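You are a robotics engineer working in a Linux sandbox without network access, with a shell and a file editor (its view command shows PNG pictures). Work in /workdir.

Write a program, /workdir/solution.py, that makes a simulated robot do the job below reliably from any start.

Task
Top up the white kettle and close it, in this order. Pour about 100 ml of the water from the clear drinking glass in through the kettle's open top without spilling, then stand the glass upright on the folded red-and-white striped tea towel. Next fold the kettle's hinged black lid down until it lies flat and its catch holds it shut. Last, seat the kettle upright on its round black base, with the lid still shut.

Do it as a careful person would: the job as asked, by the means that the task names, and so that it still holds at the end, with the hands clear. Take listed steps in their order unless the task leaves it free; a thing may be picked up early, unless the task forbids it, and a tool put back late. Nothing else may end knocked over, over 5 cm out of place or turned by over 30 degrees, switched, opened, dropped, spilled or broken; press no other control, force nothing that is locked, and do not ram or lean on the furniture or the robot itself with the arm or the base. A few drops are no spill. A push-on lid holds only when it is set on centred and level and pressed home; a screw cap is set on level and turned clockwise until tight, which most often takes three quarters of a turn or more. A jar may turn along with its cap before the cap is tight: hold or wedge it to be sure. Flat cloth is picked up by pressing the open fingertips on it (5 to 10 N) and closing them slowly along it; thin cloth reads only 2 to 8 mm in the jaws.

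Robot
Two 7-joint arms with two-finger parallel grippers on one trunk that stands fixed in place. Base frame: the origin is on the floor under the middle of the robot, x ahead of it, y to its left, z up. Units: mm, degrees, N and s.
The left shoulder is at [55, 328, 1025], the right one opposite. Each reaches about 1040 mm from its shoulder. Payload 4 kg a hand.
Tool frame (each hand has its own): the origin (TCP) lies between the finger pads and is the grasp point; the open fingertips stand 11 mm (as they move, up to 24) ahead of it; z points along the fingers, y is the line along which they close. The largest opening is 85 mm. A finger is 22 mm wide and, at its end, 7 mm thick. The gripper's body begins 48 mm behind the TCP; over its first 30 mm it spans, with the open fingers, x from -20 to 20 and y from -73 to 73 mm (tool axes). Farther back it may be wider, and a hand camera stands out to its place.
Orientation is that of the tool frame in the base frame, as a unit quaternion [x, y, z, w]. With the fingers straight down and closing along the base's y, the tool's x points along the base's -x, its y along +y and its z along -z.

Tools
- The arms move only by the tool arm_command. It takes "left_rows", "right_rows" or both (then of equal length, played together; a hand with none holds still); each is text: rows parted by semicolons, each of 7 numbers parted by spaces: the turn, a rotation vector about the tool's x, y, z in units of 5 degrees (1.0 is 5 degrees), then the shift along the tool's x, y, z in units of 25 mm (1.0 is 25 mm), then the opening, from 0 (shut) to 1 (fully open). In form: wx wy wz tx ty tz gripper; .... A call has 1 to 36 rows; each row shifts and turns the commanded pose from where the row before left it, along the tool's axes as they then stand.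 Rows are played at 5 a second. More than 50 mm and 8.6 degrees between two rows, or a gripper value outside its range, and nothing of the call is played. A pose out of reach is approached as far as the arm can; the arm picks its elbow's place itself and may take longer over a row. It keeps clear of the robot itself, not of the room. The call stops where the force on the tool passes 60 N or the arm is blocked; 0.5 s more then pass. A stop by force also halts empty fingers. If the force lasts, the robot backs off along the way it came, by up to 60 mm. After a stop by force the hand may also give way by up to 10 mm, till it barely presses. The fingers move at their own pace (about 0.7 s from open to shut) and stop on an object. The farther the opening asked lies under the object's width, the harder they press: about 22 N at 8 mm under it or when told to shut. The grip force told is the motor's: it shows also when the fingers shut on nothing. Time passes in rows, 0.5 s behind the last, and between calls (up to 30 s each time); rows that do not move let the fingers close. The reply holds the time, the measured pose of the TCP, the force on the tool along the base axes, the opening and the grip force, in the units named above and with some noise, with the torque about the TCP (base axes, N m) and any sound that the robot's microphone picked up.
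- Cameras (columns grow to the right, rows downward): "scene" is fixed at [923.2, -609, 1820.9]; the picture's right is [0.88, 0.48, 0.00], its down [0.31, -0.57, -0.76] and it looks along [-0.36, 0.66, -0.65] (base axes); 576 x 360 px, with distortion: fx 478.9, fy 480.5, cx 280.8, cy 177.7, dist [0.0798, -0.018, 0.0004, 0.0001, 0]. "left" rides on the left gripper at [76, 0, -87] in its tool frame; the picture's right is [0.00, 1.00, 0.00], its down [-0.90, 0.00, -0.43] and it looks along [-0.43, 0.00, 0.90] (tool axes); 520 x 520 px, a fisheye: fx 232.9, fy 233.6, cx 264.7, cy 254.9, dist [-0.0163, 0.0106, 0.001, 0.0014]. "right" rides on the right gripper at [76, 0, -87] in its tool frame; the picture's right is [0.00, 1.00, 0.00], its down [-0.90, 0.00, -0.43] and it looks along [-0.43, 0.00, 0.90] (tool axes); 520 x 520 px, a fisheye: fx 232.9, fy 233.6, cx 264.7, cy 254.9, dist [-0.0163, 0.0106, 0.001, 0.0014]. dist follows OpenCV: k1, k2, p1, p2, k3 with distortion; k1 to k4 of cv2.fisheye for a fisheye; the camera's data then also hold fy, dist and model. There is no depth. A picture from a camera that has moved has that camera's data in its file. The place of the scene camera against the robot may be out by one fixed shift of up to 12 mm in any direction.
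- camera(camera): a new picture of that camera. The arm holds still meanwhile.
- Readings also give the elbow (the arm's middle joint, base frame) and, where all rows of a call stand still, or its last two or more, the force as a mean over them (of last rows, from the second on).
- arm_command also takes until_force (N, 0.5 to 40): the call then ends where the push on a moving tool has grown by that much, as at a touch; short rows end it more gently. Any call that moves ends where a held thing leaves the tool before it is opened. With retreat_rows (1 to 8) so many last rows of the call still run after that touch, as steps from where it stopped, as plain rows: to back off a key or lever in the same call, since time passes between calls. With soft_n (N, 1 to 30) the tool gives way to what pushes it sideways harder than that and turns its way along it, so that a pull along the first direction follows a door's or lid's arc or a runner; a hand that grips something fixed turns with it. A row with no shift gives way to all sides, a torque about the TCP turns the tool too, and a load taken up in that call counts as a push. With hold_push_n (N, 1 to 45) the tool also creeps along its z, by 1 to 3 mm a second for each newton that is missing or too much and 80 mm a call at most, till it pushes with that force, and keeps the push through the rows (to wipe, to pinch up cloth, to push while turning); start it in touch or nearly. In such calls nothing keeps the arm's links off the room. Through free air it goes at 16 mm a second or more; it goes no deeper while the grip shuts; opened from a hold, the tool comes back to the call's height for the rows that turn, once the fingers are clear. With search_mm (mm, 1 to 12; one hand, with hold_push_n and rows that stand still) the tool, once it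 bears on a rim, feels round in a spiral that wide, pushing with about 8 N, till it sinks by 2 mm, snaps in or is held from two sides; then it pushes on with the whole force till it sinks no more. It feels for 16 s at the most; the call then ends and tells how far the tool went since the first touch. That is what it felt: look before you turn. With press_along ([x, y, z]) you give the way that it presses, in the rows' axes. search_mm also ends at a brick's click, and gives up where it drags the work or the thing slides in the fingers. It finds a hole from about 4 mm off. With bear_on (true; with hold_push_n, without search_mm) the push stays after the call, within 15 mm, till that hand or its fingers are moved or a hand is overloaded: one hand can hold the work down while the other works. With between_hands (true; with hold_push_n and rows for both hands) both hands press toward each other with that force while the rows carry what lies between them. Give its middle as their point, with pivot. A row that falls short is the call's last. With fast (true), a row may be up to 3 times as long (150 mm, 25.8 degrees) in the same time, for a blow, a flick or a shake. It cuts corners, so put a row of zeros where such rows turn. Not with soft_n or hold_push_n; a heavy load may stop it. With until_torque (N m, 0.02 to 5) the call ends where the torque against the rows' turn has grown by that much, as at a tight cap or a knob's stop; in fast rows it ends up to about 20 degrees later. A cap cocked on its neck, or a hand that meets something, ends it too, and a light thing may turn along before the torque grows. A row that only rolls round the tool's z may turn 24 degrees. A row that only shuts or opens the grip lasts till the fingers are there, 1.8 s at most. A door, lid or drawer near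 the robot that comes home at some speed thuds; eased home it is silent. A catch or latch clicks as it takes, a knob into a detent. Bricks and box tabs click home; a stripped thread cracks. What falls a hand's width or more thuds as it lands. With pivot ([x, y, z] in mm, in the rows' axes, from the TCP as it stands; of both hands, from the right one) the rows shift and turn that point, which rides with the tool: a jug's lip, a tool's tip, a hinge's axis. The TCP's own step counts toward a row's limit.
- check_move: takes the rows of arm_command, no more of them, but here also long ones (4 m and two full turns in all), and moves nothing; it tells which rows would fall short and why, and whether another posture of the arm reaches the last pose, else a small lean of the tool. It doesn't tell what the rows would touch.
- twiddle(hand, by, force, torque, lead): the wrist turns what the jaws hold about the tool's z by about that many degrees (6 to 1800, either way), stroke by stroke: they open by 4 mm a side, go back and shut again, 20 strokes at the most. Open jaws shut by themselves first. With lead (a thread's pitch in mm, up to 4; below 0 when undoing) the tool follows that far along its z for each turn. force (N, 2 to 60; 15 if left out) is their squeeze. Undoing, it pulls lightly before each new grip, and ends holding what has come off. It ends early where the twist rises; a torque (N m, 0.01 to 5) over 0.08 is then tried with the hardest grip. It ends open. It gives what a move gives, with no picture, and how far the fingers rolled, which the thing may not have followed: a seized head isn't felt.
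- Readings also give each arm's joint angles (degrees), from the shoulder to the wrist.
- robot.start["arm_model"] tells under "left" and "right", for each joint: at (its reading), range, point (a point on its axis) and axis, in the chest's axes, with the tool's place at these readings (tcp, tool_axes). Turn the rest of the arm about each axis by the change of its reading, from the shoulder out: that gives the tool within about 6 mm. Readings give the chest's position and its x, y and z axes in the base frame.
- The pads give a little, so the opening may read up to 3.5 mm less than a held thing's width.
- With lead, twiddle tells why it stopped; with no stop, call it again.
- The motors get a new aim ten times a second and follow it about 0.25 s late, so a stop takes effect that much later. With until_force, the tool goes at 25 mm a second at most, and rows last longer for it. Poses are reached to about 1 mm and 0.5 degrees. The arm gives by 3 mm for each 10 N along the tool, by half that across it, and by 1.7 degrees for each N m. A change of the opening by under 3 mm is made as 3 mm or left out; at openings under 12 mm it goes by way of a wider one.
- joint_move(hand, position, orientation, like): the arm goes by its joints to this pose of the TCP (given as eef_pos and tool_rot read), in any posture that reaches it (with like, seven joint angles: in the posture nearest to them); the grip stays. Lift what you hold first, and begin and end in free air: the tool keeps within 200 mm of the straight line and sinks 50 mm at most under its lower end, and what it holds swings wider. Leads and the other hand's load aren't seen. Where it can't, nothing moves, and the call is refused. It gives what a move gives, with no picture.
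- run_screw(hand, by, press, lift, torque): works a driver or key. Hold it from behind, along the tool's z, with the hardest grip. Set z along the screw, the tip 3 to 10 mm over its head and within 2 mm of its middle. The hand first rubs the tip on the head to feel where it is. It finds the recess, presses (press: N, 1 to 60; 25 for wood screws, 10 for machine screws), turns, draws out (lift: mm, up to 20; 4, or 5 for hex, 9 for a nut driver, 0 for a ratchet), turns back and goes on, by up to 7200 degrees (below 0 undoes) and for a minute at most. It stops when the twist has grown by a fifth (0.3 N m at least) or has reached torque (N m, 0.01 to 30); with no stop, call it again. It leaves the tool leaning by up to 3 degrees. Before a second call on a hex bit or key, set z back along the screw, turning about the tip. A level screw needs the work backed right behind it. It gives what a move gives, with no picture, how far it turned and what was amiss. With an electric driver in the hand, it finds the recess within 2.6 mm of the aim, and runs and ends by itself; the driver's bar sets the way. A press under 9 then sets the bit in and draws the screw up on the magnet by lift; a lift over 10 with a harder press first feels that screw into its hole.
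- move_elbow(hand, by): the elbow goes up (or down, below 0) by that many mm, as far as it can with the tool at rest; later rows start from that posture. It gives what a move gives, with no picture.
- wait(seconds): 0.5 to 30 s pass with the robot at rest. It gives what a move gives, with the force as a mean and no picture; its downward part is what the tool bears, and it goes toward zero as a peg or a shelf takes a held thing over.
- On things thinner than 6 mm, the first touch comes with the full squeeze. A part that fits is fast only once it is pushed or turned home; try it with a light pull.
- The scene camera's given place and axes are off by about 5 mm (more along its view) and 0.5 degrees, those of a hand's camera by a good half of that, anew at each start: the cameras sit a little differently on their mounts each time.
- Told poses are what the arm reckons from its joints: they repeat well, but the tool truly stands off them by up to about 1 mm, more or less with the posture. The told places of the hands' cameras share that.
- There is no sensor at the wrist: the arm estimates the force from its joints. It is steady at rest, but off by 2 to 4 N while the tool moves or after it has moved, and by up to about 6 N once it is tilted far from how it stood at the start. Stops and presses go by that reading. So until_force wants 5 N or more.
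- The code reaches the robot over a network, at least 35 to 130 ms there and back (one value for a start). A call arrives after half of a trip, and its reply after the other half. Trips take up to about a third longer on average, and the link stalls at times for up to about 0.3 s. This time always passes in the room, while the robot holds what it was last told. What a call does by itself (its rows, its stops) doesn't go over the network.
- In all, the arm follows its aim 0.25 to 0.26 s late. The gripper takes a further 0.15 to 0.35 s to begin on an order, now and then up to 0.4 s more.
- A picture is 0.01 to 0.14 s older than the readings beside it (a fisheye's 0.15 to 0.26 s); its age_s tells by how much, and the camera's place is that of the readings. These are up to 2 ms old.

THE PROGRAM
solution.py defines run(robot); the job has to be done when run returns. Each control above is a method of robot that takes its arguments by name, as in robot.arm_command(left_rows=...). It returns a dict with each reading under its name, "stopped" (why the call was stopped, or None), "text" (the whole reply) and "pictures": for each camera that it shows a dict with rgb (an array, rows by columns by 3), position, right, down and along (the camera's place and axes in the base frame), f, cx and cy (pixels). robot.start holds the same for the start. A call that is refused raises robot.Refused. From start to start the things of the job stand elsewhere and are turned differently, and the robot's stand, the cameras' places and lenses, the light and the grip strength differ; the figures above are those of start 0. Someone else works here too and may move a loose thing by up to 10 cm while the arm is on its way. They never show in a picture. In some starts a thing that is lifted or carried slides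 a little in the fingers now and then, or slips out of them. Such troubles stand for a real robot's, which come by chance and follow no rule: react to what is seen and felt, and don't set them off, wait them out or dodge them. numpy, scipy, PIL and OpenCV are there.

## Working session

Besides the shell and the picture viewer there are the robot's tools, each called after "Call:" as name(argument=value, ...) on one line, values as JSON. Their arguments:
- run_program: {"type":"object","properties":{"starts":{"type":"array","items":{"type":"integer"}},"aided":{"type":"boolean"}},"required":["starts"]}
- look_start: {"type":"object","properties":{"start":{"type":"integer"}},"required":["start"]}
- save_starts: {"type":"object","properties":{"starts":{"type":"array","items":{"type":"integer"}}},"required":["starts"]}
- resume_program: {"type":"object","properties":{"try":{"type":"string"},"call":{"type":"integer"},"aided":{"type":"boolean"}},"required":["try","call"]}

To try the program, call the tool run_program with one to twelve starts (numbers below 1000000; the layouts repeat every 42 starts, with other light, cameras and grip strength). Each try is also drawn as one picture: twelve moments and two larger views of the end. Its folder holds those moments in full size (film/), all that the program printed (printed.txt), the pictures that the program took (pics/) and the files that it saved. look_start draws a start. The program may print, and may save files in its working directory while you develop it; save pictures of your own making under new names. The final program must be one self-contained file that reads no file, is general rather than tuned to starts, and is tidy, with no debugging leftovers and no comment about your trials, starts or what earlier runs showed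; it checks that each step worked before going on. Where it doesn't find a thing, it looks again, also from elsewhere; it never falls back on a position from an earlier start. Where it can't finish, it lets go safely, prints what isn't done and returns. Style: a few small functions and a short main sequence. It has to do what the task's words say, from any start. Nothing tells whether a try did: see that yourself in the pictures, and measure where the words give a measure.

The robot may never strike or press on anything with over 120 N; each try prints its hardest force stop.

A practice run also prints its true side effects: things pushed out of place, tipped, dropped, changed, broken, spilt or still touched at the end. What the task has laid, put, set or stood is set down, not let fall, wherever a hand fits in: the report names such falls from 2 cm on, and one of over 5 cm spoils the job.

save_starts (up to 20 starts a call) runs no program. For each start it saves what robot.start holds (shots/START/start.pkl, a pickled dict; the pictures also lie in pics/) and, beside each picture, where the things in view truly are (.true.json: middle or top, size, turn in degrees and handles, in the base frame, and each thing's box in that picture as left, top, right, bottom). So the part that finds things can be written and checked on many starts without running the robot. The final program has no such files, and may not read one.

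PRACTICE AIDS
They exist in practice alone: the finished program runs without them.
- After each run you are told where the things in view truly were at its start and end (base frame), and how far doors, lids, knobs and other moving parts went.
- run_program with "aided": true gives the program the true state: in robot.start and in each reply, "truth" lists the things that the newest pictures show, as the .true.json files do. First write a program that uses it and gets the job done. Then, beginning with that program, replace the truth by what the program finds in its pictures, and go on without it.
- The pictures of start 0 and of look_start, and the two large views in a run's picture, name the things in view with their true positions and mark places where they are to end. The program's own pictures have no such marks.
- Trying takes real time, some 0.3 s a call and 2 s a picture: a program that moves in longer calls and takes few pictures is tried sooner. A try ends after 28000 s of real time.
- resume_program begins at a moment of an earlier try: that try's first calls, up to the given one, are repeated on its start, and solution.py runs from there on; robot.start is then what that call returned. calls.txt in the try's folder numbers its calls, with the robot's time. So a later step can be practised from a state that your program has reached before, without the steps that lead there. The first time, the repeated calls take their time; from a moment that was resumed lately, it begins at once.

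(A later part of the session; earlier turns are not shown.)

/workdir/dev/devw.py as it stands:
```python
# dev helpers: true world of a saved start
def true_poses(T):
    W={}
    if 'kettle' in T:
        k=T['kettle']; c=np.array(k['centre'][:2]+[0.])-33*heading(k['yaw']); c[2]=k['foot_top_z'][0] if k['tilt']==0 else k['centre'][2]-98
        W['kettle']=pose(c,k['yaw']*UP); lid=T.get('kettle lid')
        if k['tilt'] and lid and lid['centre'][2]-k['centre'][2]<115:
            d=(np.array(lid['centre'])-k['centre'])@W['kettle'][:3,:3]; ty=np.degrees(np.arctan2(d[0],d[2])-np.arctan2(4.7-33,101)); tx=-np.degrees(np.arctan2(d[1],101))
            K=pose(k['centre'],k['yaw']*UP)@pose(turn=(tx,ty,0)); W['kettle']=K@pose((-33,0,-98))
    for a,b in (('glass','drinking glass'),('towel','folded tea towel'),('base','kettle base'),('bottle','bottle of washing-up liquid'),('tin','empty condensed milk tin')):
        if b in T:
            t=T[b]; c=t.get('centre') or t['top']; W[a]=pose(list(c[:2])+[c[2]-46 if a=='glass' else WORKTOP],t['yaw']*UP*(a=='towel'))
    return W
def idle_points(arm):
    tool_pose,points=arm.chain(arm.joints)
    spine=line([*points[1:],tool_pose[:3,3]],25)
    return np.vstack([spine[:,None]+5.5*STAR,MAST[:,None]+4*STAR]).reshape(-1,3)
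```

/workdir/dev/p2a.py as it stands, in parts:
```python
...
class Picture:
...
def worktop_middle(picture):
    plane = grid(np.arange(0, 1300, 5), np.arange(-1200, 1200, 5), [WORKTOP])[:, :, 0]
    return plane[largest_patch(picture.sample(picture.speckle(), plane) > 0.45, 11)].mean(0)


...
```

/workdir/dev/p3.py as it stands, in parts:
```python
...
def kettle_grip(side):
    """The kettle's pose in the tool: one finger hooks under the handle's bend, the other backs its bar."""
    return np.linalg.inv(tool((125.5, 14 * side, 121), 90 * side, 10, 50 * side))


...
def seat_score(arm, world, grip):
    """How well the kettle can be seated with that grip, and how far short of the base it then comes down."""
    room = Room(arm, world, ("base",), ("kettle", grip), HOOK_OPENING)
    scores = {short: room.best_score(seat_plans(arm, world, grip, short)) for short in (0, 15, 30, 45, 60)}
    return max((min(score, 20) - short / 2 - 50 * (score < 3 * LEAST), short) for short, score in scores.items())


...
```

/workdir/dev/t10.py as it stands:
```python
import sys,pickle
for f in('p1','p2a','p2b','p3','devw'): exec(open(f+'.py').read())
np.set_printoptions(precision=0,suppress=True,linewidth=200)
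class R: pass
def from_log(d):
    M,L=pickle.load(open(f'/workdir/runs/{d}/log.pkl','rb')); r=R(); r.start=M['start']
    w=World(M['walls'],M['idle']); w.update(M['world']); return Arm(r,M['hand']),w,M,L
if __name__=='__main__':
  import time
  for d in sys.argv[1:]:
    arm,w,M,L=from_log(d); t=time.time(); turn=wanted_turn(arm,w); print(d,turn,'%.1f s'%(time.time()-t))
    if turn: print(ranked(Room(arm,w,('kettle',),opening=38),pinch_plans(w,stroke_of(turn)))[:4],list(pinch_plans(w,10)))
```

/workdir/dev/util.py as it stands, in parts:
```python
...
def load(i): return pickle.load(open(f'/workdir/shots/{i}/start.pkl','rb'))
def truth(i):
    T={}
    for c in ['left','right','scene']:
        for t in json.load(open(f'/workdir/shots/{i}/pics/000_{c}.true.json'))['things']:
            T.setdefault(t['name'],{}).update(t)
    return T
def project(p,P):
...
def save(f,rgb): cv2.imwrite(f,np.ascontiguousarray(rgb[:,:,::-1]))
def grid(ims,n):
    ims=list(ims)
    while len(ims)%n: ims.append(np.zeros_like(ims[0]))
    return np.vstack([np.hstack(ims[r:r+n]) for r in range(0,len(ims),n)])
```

View /workdir/dev/v.png

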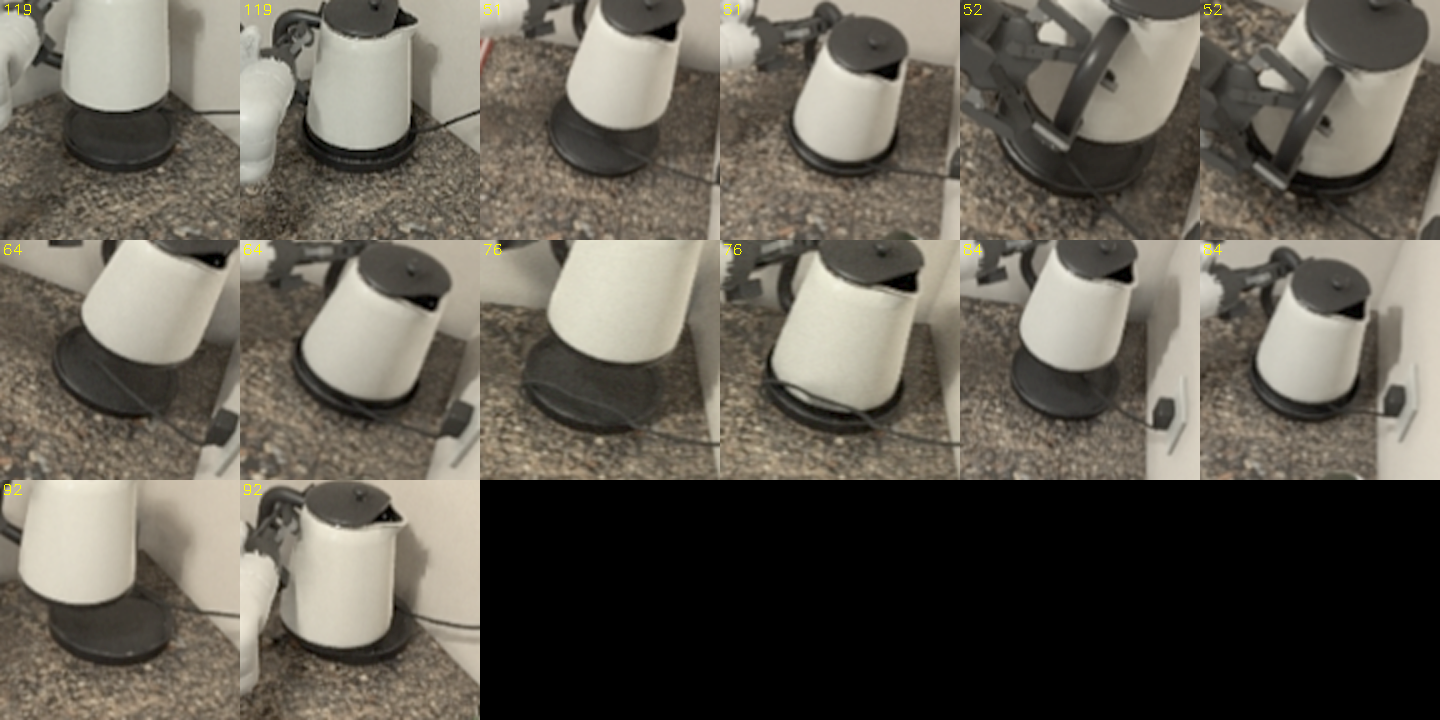

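```bash
cd /workdir/dev; python - <<'E'
import pickle,glob,numpy as np
np.set_printoptions(precision=0,suppress=True)
for d in sorted(glob.glob('/workdir/runs/0[23]*')):
    try: M,L=pickle.load(open(d+'/log.pkl','rb')); n,dd=M['walls']
    except Exception as e: continue
    T=L[-1]['all']; pl=T.get('kettle base plug',{}).get('centre')
    print(d.split('/')[-1],[(round(float(np.degrees(np.arctan2(a[1],a[0]))),1),round(float(b))) for a,b in zip(n,dd)],pl)
E
```

```text
020_start0 [(0.0, 1106), (89.5, 487)] [1088.0, 140.0, 1080.0]
020_start1 [(0.5, 1104), (90.0, 481)] [1088.0, 140.0, 1080.0]
020_start2 [(45.5, 1104), (135.5, 424)] [705.0, 833.0, 1080.0]
020_start3 [(0.5, 1108), (89.5, 491)] [1088.0, 140.0, 1080.0]
020_start4 [(0.5, 1106), (89.0, 496)] [1088.0, 140.0, 1080.0]
020_start5 [(0.0, 1157), (89.5, 490)] [1138.0, 140.0, 1080.0]
020_start6 [(0.0, 1104), (89.5, 541)] [1088.0, 190.0, 1080.0]
020_start7 [(0.0, 1103), (89.0, 545)] [1088.0, 190.0, 1080.0]
020_start8 [(1.0, 1156), (90.0, 480)] [1138.0, 140.0, 1080.0]
020_start9 [(0.0, 1104), (90.0, 531)] [1088.0, 190.0, 1080.0]
021_start12 [(0.0, 1105), (90.5, 475)] None
021_start15 [(45.5, 1102), (135.5, 426)] None
021_start18 [(0.5, 1110), (89.0, 494)] None
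021_start7 [(0.0, 1103), (89.5, 537)] None
022_start0 [(0.0, 1106), (89.0, 495)] [1088.0, 140.0, 1080.0]
022_start12 [(0.0, 1108), (90.0, 485)] None
022_start15 [(45.0, 1102), (135.0, 433)] [705.0, 833.0, 1080.0]
022_start21 [(0.0, 1157), (90.0, 530)] [1138.0, 190.0, 1080.0]
022_start3 [(0.0, 1109), (89.0, 499)] None
022_start8 [(0.5, 1157), (89.0, 496)] [1138.0, 140.0, 1080.0]
023_start12 [(0.0, 1110), (90.5, 478)] [1088.0, 140.0, 1080.0]
023_start13 [(0.5, 1113), (90.5, 479)] [1088.0, 140.0, 1080.0]
023_start6 [(0.0, 1105), (89.5, 541)] [1088.0, 190.0, 1080.0]
023_start8 [(0.5, 1157), (89.0, 497)] [1138.0, 140.0, 1080.0]
025_start0 [(0.0, 1106), (89.5, 489)] [1088.0, 140.0, 1080.0]
025_start10 [(45.5, 479), (-45.5, 1101)] [868.0, -670.0, 1080.0]
025_start11 [(0.0, 1111), (90.0, 485)] [1088.0, 140.0, 1080.0]
025_start13 [(0.5, 1113), (90.5, 477)] [1088.0, 140.0, 1080.0]
025_start31 [(90.5, 528), (-0.5, 1105)] [1088.0, 190.0, 1080.0]
025_start35 [(0.5, 1107), (90.5, 524)] [1088.0, 190.0, 1080.0]
025_start6 [(0.0, 1105), (90.0, 532)] [1088.0, 190.0, 1080.0]
025_start8 [(0.0, 1156), (89.5, 488)] [1138.0, 140.0, 1080.0]
029_start42 [(0.0, 1102), (90.0, 481)] [1088.0, 140.0, 1080.0]
029_start47 [(0.0, 1155), (89.5, 493)] [1138.0, 140.0, 1080.0]
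029_start50 [(0.5, 1154), (91.0, 466)] [1138.0, 140.0, 1080.0]
029_start53 [(0.0, 1107), (89.0, 493)] [1088.0, 140.0, 1080.0]
029_start55 [(96.5, 394), (-0.5, 1108)] [1088.0, 140.0, 1080.0]
029_start66 [(0.5, 1157), (89.5, 492)] [1138.0, 140.0, 1080.0]
029_start73 [(0.0, 1105), (90.0, 534)] [1088.0, 190.0, 1080.0]
029_start77 [(0.0, 1106), (90.0, 537)] [1088.0, 190.0, 1080.0]
030_start119 [(0.5, 1108), (89.5, 539)] [1088.0, 190.0, 1080.0]
030_start51 [(0.5, 1107), (90.0, 530)] [1088.0, 190.0, 1080.0]
030_start52 [(45.0, 487), (-46.0, 1104)] [868.0, -670.0, 1080.0]
030_start64 [(45.0, 1102), (135.0, 437)] [705.0, 833.0, 1080.0]
030_start76 [(0.5, 1108), (91.0, 471)] [1088.0, 140.0, 1080.0]
030_start83 [(0.5, 1111), (90.5, 534)] [1088.0, 190.0, 1080.0]
030_start84 [(0.0, 1104), (89.5, 487)] [1088.0, 140.0, 1080.0]
030_start92 [(0.0, 1156), (89.5, 490)] [1138.0, 140.0, 1080.0]
```

```bash
cd /workdir/dev; cat > z7.py <<'E'
from t10 import *
arm,w,M,L=from_log('030_start83')
for k,v in w.items(): print(k,v[:3,3])
print(w.walls, M['err'])
print([seat_score(arm,w,kettle_grip(s)) for s in (1,-1)])
E
python z7.py
```

```text
kettle [822. 196. 910.]
glass [537.   2. 910.]
towel [655. 443. 910.]
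base [953. 375. 910.]
bottle [1013.  -24.  910.]
tin [1034.   76.  910.]
(array([[ 1.,  0.,  0.],
       [-0.,  1.,  0.]]), array([1111.,  534.])) [ 4.  3.  2.  0. -0. -0.]
[(np.float64(-144.3947176766959), 15), (np.float64(-144.58926184863174), 15)]
```

```bash
cd /workdir/dev; cat > z7.py <<'E'
from t10 import *
from util import load,truth
arm,w,M,L=from_log('030_start83'); print(M['hand'],M['middle'])
for i in range(60):
    s=load(i); m=worktop_middle(Picture(s['pictures']['scene'])); T=true_poses(truth(i))
    print(i,m[:2],T['towel'][:2,3],end=' | ' if i%3<2 else '\n')
E
python z7.py
```

```text
right [723. -35. 910.]
0 [722. 134.] [562. 224.] | 1 [705. 119.] [604. 340.] | 2 [515. 573.] [156. 651.]
3 [750. 139.] [626. 202.] | 4 [757. 155.] [605. 136.] | 5 [777. 108.] [646. 362.]
6 [785. 167.] [705. 362.] | 7 [768. 229.] [571. 227.] | 8 [777. 154.] [625. 324.]
9 [764. 182.] [612. 430.] | 10 [ 638. -413.] [ 593. -257.] | 11 [756. 133.] [556. 152.]
12 [687.  96.] [557. 337.] | 13 [758. 203.] [606. 317.] | 14 [753. 186.] [587. 340.]
15 [500. 589.] [300. 601.] | 16 [713. 113.] [611. 413.] | 17 [ 505. -405.] [ 640. -199.]
18 [746. 156.] [693. 315.] | 19 [740. 151.] [613. 432.] | 20 [766. 169.] [604. 387.]
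21 [805. 196.] [694. 406.] | 22 [587. 535.] [339. 456.] | 23 [757. 147.] [702. 329.]
24 [749. 101.] [654. 354.] | 25 [578. 106.] [618. 363.] | 26 [ 582. -483.] [ 544. -330.]
27 [749. 127.] [570. 314.] | 28 [743. 108.] [613. 208.] | 29 [823. 170.] [662. 445.]
30 [661.  70.] [599. 393.] | 31 [707. 190.] [612. 436.] | 32 [728. 175.] [627. 275.]
33 [808.  93.] [615. 358.] | 34 [630. 109.] [614. 380.] | 35 [724. 175.] [591. 442.]
36 [ 601. -486.] [ 574. -286.] | 37 [623. 227.] [627. 389.] | 38 [789. 174.] [598. 216.]
39 [757. 119.] [695. 361.] | 40 [779. 170.] [581. 317.] | 41 [718. 138.] [655. 443.]
42 [740.  50.] [562. 224.] | 43 [692. 158.] [604. 340.] | 44 [461. 566.] [156. 651.]
45 [755. 121.] [626. 202.] | 46 [740. 161.] [605. 136.] | 47 [779. 117.] [646. 362.]
48 [765. 200.] [705. 362.] | 49 [710.  92.] [571. 227.] | 50 [727. 143.] [625. 324.]
51 [777. 163.] [612. 430.] | 52 [ 456. -502.] [ 593. -257.] | 53 [757. 151.] [556. 152.]
54 [742. 162.] [557. 337.] | 55 [766. 205.] [606. 317.] | 56 [732. 179.] [587. 340.]
57 [472. 586.] [300. 601.] | 58 [700.  10.] [611. 413.] | 59 [ 576. -395.] [ 640. -199.]
```

```bash
cd /workdir/dev; cat > z8.py <<'E'
import pickle,sys,glob
from util import *
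ims=[]
for d in sorted(glob.glob('/workdir/runs/030*'))[:5]:
    M,L=pickle.load(open(f'{d}/log.pkl','rb'))
    sel=[l for l in L if l['cam']!='scene' and 'take_glass' in l['where'] and 'arrange_kettle' not in l['where']]
    sc=[l for l in L if l['cam']=='scene'][0]
    for l in [L[0],sc]+sel[:3]:
        p=l['pic']; t=sc['all']['drinking glass']; c=np.array(t['centre'])
        if l is sel[2]: c=c+[0,0,50]
        u,v=project(p,c); r=int(np.clip(85*p['f']/np.linalg.norm(c-p['position']),20,200))
        im=cv2.getRectSubPix(p['rgb'],(2*r,2*r),(float(u),float(v))); im=cv2.resize(im,(300,300),interpolation=cv2.INTER_CUBIC)
        ims.append(im)
save('v.png',grid(ims,5))
E
python z8.py
```

```text
(no output)
```

View /workdir/dev/v.png

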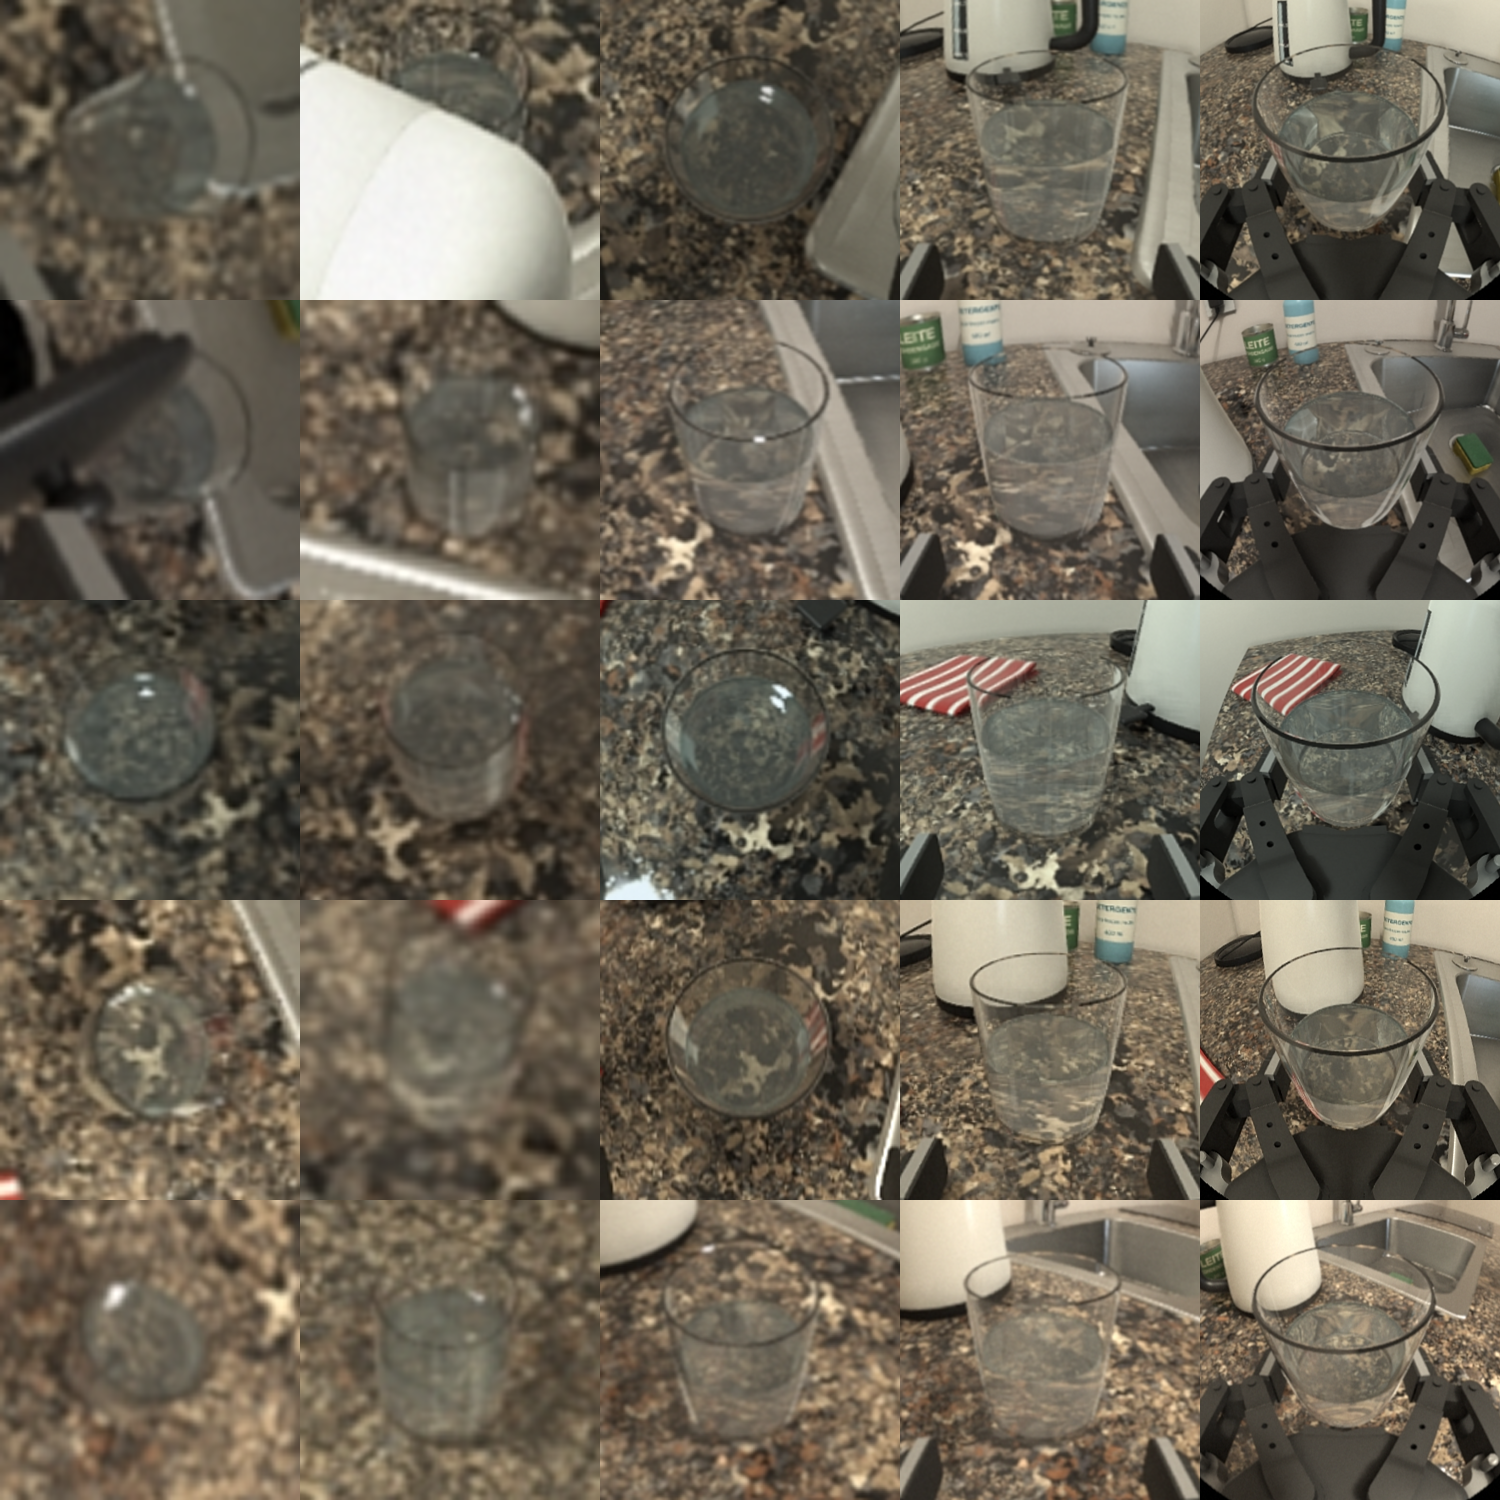

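```bash
cd /workdir; ls; ls dev; wc -l dev/p*.py dev/aid.py dev/devw.py
```

```text
__pycache__
dev
pics
runs
shots
solution.py
start0
aid.py
base.py
dbg.py
dbg2.py
dbg3.py
dbg4.py
devw.py
e1.py
e10.py
e2.py
e3.py
e4.py
e5.py
e6.py
e7.py
e8.py
e9.py
fail5.pkl
g1.py
hang.py
hang2.py
kin.py
m0.png
m1.png
m2.png
m3.png
m4.png
mka.sh
mont.py
o1.txt
o2.txt
p1.py
p1_old.py
p2a.py
p2b.py
p3.py
p3_old.py
p4.py
p4_old.py
r1.png
r1.py
r2.py
r3.py
s1.py
show.py
sim.py
simall.sh
sl.py
slides.py
t1.py
t10.py
t11.py
t12.py
t13.py
t2.py
t3.py
t4.py
t5.py
t6.py
t7.py
t8.py
t9.py
tab.py
tab2.py
tau2.py
tau3.py
tr.py
util.py
v.png
v2.png
x1.py
x2.py
x3.py
z1.py
z2.py
z3.py
z4.py
z5.py
z6.py
z7.py
z8.py
  252 dev/p1.py
  243 dev/p1_old.py
   55 dev/p2a.py
   58 dev/p2b.py
  342 dev/p3.py
  316 dev/p3_old.py
  228 dev/p4.py
  220 dev/p4_old.py
   48 dev/aid.py
   17 dev/devw.py
 1779 total
```

```bash
cd /workdir/dev; cat p1.py
```

```text
"""Top up the kettle from the glass, stand the glass on the towel, shut the lid, seat the kettle.

Units are mm and degrees. A pose is a 4 x 4 matrix in the base frame. A thing's own frame has its
origin under the middle of its foot and z up; the kettle's x points to its handle.
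"""
import copy
import heapq
import itertools

import cv2
import numpy as np
from scipy.ndimage import binary_erosion, maximum_filter1d
from scipy.optimize import least_squares
from scipy.spatial import cKDTree
from scipy.spatial.transform import Rotation

UP = np.array([0.0, 0.0, 1.0])
WORKTOP = 910.0
OPEN = 85.0
UPPER_ARM, FOREARM, HAND = 420.0, 314.0, 310.0


class Unfinished(Exception):
    """A step could not be done."""


# ---------------------------------------------------------------- geometry

def heading(yaw):
    return np.array([np.cos(np.radians(yaw)), np.sin(np.radians(yaw)), 0.0])


def bearing(vector):
    return np.degrees(np.arctan2(vector[1], vector[0]))


def unit(vectors):
    return vectors / np.linalg.norm(vectors, axis=-1, keepdims=True)


def pose(point=(0, 0, 0), turn=(0, 0, 0)):
    """The pose at a point, turned by a rotation vector."""
    result = np.eye(4)
    result[:3, :3], result[:3, 3] = cv2.Rodrigues(np.radians(np.array(turn, float)))[0], point
    return result


def turn_of(transform):
    return np.degrees(Rotation.from_matrix(transform[:3, :3]).as_rotvec())


def tool(point, yaw, pitch, roll=0):
    """A tool pose that points along yaw, pitched down, with the camera on top before the roll."""
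    return pose(point, yaw * UP) @ pose(turn=(0, 90 + pitch, 0)) @ pose(turn=(180 + roll) * UP)


def turned(transform, turn, about):
    return pose(about, turn) @ pose(-about) @ transform


def placed(transform, points):
    """Points of a frame in the outer frame; a stack of poses gives a stack of point sets."""
    return points @ transform[..., :3, :3].swapaxes(-1, -2) + transform[..., None, :3, 3]


def blend(poses, mm, degrees, least=1):
    """The straight way through the poses, in steps no longer than given."""
    steps = [poses[0]]
    for a, b in zip(poses, poses[1:]):
        shift, turn = b[:3, 3] - a[:3, 3], turn_of(b @ np.linalg.inv(a))
        count = int(np.ceil(max(np.linalg.norm(shift) / mm, np.linalg.norm(turn) / degrees, least, 1)))
        for part in np.arange(1, count + 1) / count:
            steps.append(pose(part * shift) @ turned(a, part * turn, a[:3, 3]))
    return np.array(steps)


def apart(a, b):
    """The distance and the angle between two poses."""
    return np.linalg.norm(b[:3, 3] - a[:3, 3]), np.linalg.norm(turn_of(b @ np.linalg.inv(a)))


def wrist_of(poses):
    return poses[..., :3, 3] - HAND * poses[..., :3, 2]


def line(corners, step=10):
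    corners = np.array(corners, float)
    return np.vstack([np.linspace(a, b, 1 + int(np.linalg.norm(b - a) / step), endpoint=False)
                      for a, b in zip(corners, corners[1:])] + [corners[-1]])


def ring(radius, height, count):
    angles = np.linspace(0, 2 * np.pi, count, endpoint=False)
    return np.column_stack([radius * np.cos(angles), radius * np.sin(angles), np.full(count, height)])


def lathe(*profile, step=10):
    """Points on a round surface with the given (radius, height) profile."""
    return np.vstack([ring(r, z, 1 + int(2 * np.pi * r / step)) for r, z in line(profile, step)])


def grid(*axes):
    return np.stack(np.meshgrid(*axes, indexing="ij"), -1).astype(float)


def ball_joint(rotations, last):
    """The angles about z, y and z that give each rotation, going on from the last angles without a jump."""
    first = np.degrees(np.arctan2(rotations[:, 1, 2], rotations[:, 0, 2]))
    third = np.degrees(np.arctan2(rotations[:, 2, 1], -rotations[:, 2, 0]))
    flips = np.unwrap([last[0], *first], period=180)[1:] - first
    second = np.degrees(np.arccos(rotations[:, 2, 2].clip(-1, 1))) * np.cos(np.radians(flips))
    return np.column_stack([first + flips, second, np.unwrap([last[2], *(third + flips)], period=360)[1:]])


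# ---------------------------------------------------------------- the arm

class Arm:
    def __init__(self, robot, hand):
        self.robot, self.hand, self.reply = robot, hand, robot.start
        self.model = robot.start["arm_model"][hand]
        self.chest = np.array(robot.start["chest position"])
        self.shoulder = self.chain(self.joints)[1][1]
        upright = np.linalg.inv(self.chain(np.zeros(7))[0])
        self.senses = np.sign([turn_of(self.chain(joints)[0] @ upright).sum() for joints in np.eye(7)])
        self.opening = OPEN
        self.camera_error = np.zeros(6)
        self.heard_click = False
        self.load = None

    def read(self, name):
        return np.array(self.reply[f"{self.hand}_{name}"])

    @property
    def joints(self):
        return self.read("joint angles")

    @property
    def width(self):
        return self.read("gripper_width")

    @property
    def pose(self):
        return pose(self.read("eef_pos"), np.degrees(Rotation.from_quat(self.read("tool_rot")).as_rotvec()))

    def chain(self, joints):
        """The tool's pose and a point of each joint at the given joint angles."""
        motion, points = pose(self.chest), []
        for angle, at, point, axis in zip(joints, *(self.model[key] for key in ("at", "point", "axis"))):
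            points.append((motion @ [*point, 1])[:3])
            motion = motion @ turned(np.eye(4), (angle - at) * unit(np.array(axis)), np.array(point))
        rest = pose(self.model["tcp"])
        rest[:3, :3] = np.transpose(self.model["tool_axes"])
        return motion @ rest, np.array(points)

    def elbow_for(self, wrists, lean):
        """Where the elbow stands when it leans that far to the right of straight up."""
        span = np.linalg.norm(wrists - self.shoulder, axis=-1, keepdims=True)
        out = (wrists - self.shoulder) / span
        right = unit(np.cross(out, UP))
        along = np.minimum((UPPER_ARM ** 2 - FOREARM ** 2 + span ** 2) / (2 * span), UPPER_ARM)
        side = np.cos(np.radians(lean)) * np.cross(right, out) + np.sin(np.radians(lean)) * right
        return self.shoulder + along * out + np.sqrt(UPPER_ARM ** 2 - along ** 2) * side

    @property
    def lean(self):
        leans = np.arange(-120, 121, 10)
        return leans[np.linalg.norm(self.elbow_for(wrist_of(self.pose), leans[:, None]) - self.read("elbow"), axis=1).argmin()]

    def postures(self, poses, leans, joints):
        """The joint angles for close tool poses and their leans, going on from the given angles."""
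        wrists = wrist_of(poses)
        elbows = self.elbow_for(wrists, leans)
        upper, fore = unit(elbows - self.shoulder), unit(wrists - elbows)
        hinge = unit(np.cross(upper, fore))
        upper_axes, fore_axes = (np.stack([np.cross(hinge, limb), hinge, limb], -1) for limb in (upper, fore))
        hand, last = fore_axes.swapaxes(1, 2) @ poses[:, :3, :3] * [-1, -1, 1], joints * self.senses
        bend = np.degrees(np.arccos(np.sum(upper * fore, 1)))
        return np.column_stack([ball_joint(upper_axes, last[:3]), bend, ball_joint(hand, last[4:])]) * self.senses

    def allows(self, postures):
        """Whether the joints keep some degrees from the ends of their ranges, or get no nearer to them."""
        low, high = np.transpose(self.model["range"]) + np.outer([1, -1], [10, 1, 50, 1, 10, 1, 10])
        return np.all((np.minimum(low, self.joints - 3) < postures) & (postures < np.maximum(high, self.joints + 3)))

    def take(self, poses, postures, step_size=20):
        """Go along a leg by the joints: unlike rows, that leaves the elbow no freedom to wander."""
        last = self.joints
        for index, (step, joints) in enumerate(zip(poses, postures), 1):
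            if index == len(poses) or (abs(joints[5]) > 5 and np.abs(postures[index] - last).max() > step_size):
                try:
                    self.reply = self.robot.joint_move(
                        hand=self.hand, position=step[:3, 3].tolist(), like=joints.tolist(),
                        orientation=Rotation.from_matrix(step[:3, :3]).as_quat().tolist())
                    self.check(self.reply["stopped"])
                except self.robot.Refused:
                    print(' REFUSED', end='')
                    self.go([step], 15, 4)
                last = joints

    def guide(self, poses):
        """Go through the poses in small steps by the joints, with the elbow leaning as it does."""
        poses = blend(poses, 12, 4)
        self.take(poses[1:], self.postures(poses, self.lean, self.joints)[1:], 8)

    def unwind(self, end):
        """Go straight to a posture by the joints, in free air."""
        for joints in np.linspace(self.joints, end, 2 + int(np.abs(end - self.joints).max() / 45))[1:]:
            self.take([self.chain(joints)[0]], [joints])

    def rows(self, steps):
        moves = np.linalg.inv(steps[:-1]) @ steps[1:]
        rows = [np.r_[turn_of(move) / 5, move[:3, 3] / 25, self.opening / OPEN] for move in moves]
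        return {f"{self.hand}_rows": ";".join(" ".join(f"{value:.4f}" for value in row) for row in rows)}

    def follow(self, poses, mm=40, degrees=7, **options):
        """Move through the poses. Gives the reason if the arm stopped early."""
        steps = blend([self.pose, *poses], mm, degrees)[1:]
        for first in range(0, len(steps), 35):
            part = np.array([self.pose, *steps[first:first + 35]])
            self.reply = self.robot.arm_command(**self.rows(part), **options)
            self.heard_click |= "click" in self.reply["text"]
            if self.reply["stopped"] or "out of reach" in self.reply["text"]:
                return self.reply["stopped"] or "out of reach"
        return None

    def holds(self):
        """Whether the glass keeps the fingers apart; the hooked kettle does not tell in that way."""
        return self.load[0] != "glass" or self.width > 62

    def check(self, stop):
        """Any stop is a failure, unless it was only for a load that shifted in the fingers."""
        if stop and not ("left the tool" in stop and (not self.load or self.holds())):
            raise Unfinished(f"the arm stopped: {stop}")

    def go(self, poses, mm=40, degrees=7):
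        for goal in poses:
            for _ in range(4):
                stop = self.follow([goal], mm, degrees)
                self.check(stop)
                if not stop:
                    break

    def grip(self, opening):
        """Set the opening and give the width that the fingers reached."""
        self.opening = opening
        self.follow([self.pose])
        return self.width

    def look(self):
        self.reply = self.robot.wait(seconds=0.7)
        return Picture(self.robot.camera(camera=self.hand)["pictures"][self.hand], self.camera_error)
```

```bash
cd /workdir/dev; cat p2a.py p2b.py
```

```text
# ---------------------------------------------------------------- pictures

class Picture:
    def __init__(self, data, error=np.zeros(6)):
        self.data = data
        self.told = pose(data["position"])
        self.told[:3, :3] = np.column_stack([data["right"], data["down"], data["along"]])
        self.camera = self.told @ pose(error[:3], error[3:])
        self.rgb = data["rgb"].astype(np.float32)
        self.light = np.log(cv2.GaussianBlur(self.rgb.mean(2), (0, 0), 0.7) + 25)

    def project(self, points):
        x, y, z = np.moveaxis((points - self.camera[:3, 3]) @ self.camera[:3, :3], -1, 0)
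        k, off_axis = self.data["dist"], np.hypot(x, y) + 1e-9
        if self.data["model"] == "fisheye":
            angle = np.arctan2(off_axis, z)
            radius = angle * np.polyval([*k[::-1], 1], angle ** 2)
        else:
            slope = np.minimum(off_axis / np.maximum(z, 1e-6), 1.5)
            radius = slope * np.polyval([k[4], k[1], k[0], 1], slope ** 2)
        return np.stack([self.data["cx"] + self.data["f"] * radius * x / off_axis,
                         self.data["cy"] + self.data["fy"] * radius * y / off_axis], -1)

    def sample(self, image, points):
        """The image's values where rows of points appear; zero outside it."""
        return cv2.remap(image, self.project(points).astype(np.float32), None, cv2.INTER_LINEAR)

    def speckle(self):
        """How strongly each place is speckled like the granite, which reads about 1."""
        xx, yy, xy = (cv2.Sobel(self.light, -1, *order) for order in ((2, 0), (0, 2), (1, 1)))
        spots = cv2.medianBlur(np.clip(400 * np.sqrt(np.abs(xx * yy - xy * xy)), 0, 255).astype(np.uint8), 11)
        return spots.astype(np.float32) / np.percentile(spots, 96)


def largest_patch(mask, least):
    mask = cv2.morphologyEx(mask.astype(np.uint8), cv2.MORPH_OPEN, np.ones((least, least), np.uint8))
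    _, labels, stats, _ = cv2.connectedComponentsWithStats(mask)
    if len(stats) < 2:
        raise Unfinished("the worktop is not in view")
    return labels == 1 + np.argmax(stats[1:, cv2.CC_STAT_AREA])


def worktop_middle(picture):
    plane = grid(np.arange(0, 1300, 5), np.arange(-1200, 1200, 5), [WORKTOP])[:, :, 0]
    return plane[largest_patch(picture.sample(picture.speckle(), plane) > 0.45, 11)].mean(0)


def overview(arm, middle):
    """Three tool poses high over the worktop that look at it from different sides."""
    yaw, distance = bearing(middle - arm.shoulder), np.hypot(*(middle - arm.shoulder)[:2])
    point = middle - 150 * heading(yaw) + 400 * UP
    pitch = np.interp(distance, [550, 770], [68, 45])
    return [tool(point + 80 * side * heading(yaw + 90), yaw + 10 * side, pitch, -40 * side) for side in (0, -1, 1)]


def grain(picture, plane):
    """The fine pattern that the picture shows on the worktop's plane, with unit contrast."""
    flat = picture.sample(picture.light, plane)
    fine = cv2.GaussianBlur(flat, (0, 0), 1) - cv2.GaussianBlur(flat, (0, 0), 3)
    return np.clip(fine / np.sqrt(cv2.GaussianBlur(fine ** 2, (0, 0), 3) + 1e-4), -2, 2)


def matches(first, second, plane):
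    """Places on the plane where the two pictures show the same patch of granite."""
    a, b = grain(first, plane), grain(second, plane)
    pairs = []
    for row, column in itertools.product(range(20, len(a) - 20, 14), repeat=2):
        fit = cv2.matchTemplate(b[row - 20:row + 21, column - 20:column + 21],
                                a[row - 10:row + 11, column - 10:column + 11], cv2.TM_CCOEFF_NORMED)
        fine = cv2.resize(fit, None, fx=9, fy=9, interpolation=cv2.INTER_CUBIC)
        if fit.max() > 0.7 and np.mean(fit > 0.5 * fit.max()) < 0.05:
            shift = (np.array(np.unravel_index(fine.argmax(), fine.shape)) - 94) / 9
            pairs.append([plane[row, column], plane[row, column] + (plane[1, 1] - plane[0, 0]) * [*shift, 0]])
    return np.reshape(pairs, (-1, 2, 3))


def camera_error(pictures, plane):
    """How the hand camera sits off its told place: the error with which its views of the granite agree."""
    found = [(views, matches(*views, plane)) for views in itertools.combinations(pictures, 2)]

    def on_worktop(picture, points, error):
        camera = picture.told @ pose(error[:3], error[3:])
        rays = placed(camera @ np.linalg.inv(picture.told), points) - camera[:3, 3]
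        return (camera[:3, 3] + rays * (WORKTOP - camera[2, 3]) / rays[:, 2:])[:, :2]

    def misfit(error):
        gaps = [on_worktop(a, pairs[:, 0], error) - on_worktop(b, pairs[:, 1], error) for (a, b), pairs in found]
        return np.r_[np.vstack(gaps).ravel(), error / [3, 3, 3, 0.3, 0.3, 0.3]]

    result=least_squares(misfit, np.zeros(6), loss="cauchy", f_scale=0.7)
    return result.x


def bare_worktop(pictures, plane):
    """Where on the plane two pictures agree on the granite's pattern."""
    grains = [grain(picture, plane) * (picture.sample(picture.speckle(), plane) > 0.3) for picture in pictures]
    agreement = np.max([cv2.blur(a * b, (15, 15)) for a, b in itertools.combinations(grains, 2)], 0)
    return cv2.morphologyEx((agreement > 0.4).astype(np.uint8), cv2.MORPH_OPEN, np.ones((15, 15), np.uint8)) > 0


def find_walls(plane, bare, shoulder):
    """The worktop's long straight outer edges that do not face the robot, as normals and distances."""
    normals = ring(1, 0, 720)
    outline = plane[bare & ~binary_erosion(bare, border_value=1)] @ normals.T
    edges = np.percentile(plane[bare][::9] @ normals.T, 98, axis=0) + np.arange(0, 60, 2)[:, None]
    votes = np.array([np.exp(-((outline - edge) / 6) ** 2).sum(0) for edge in edges])
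    length, distance = votes.max(0), edges[votes.argmax(0), np.arange(len(normals))]
    length[normals @ shoulder > distance] = 0
    rivals = maximum_filter1d(np.maximum(length, np.roll(length, 360)), 240, mode="wrap")
    is_wall = (length == rivals) & (length > 40)
    return normals[is_wall], distance[is_wall]
```

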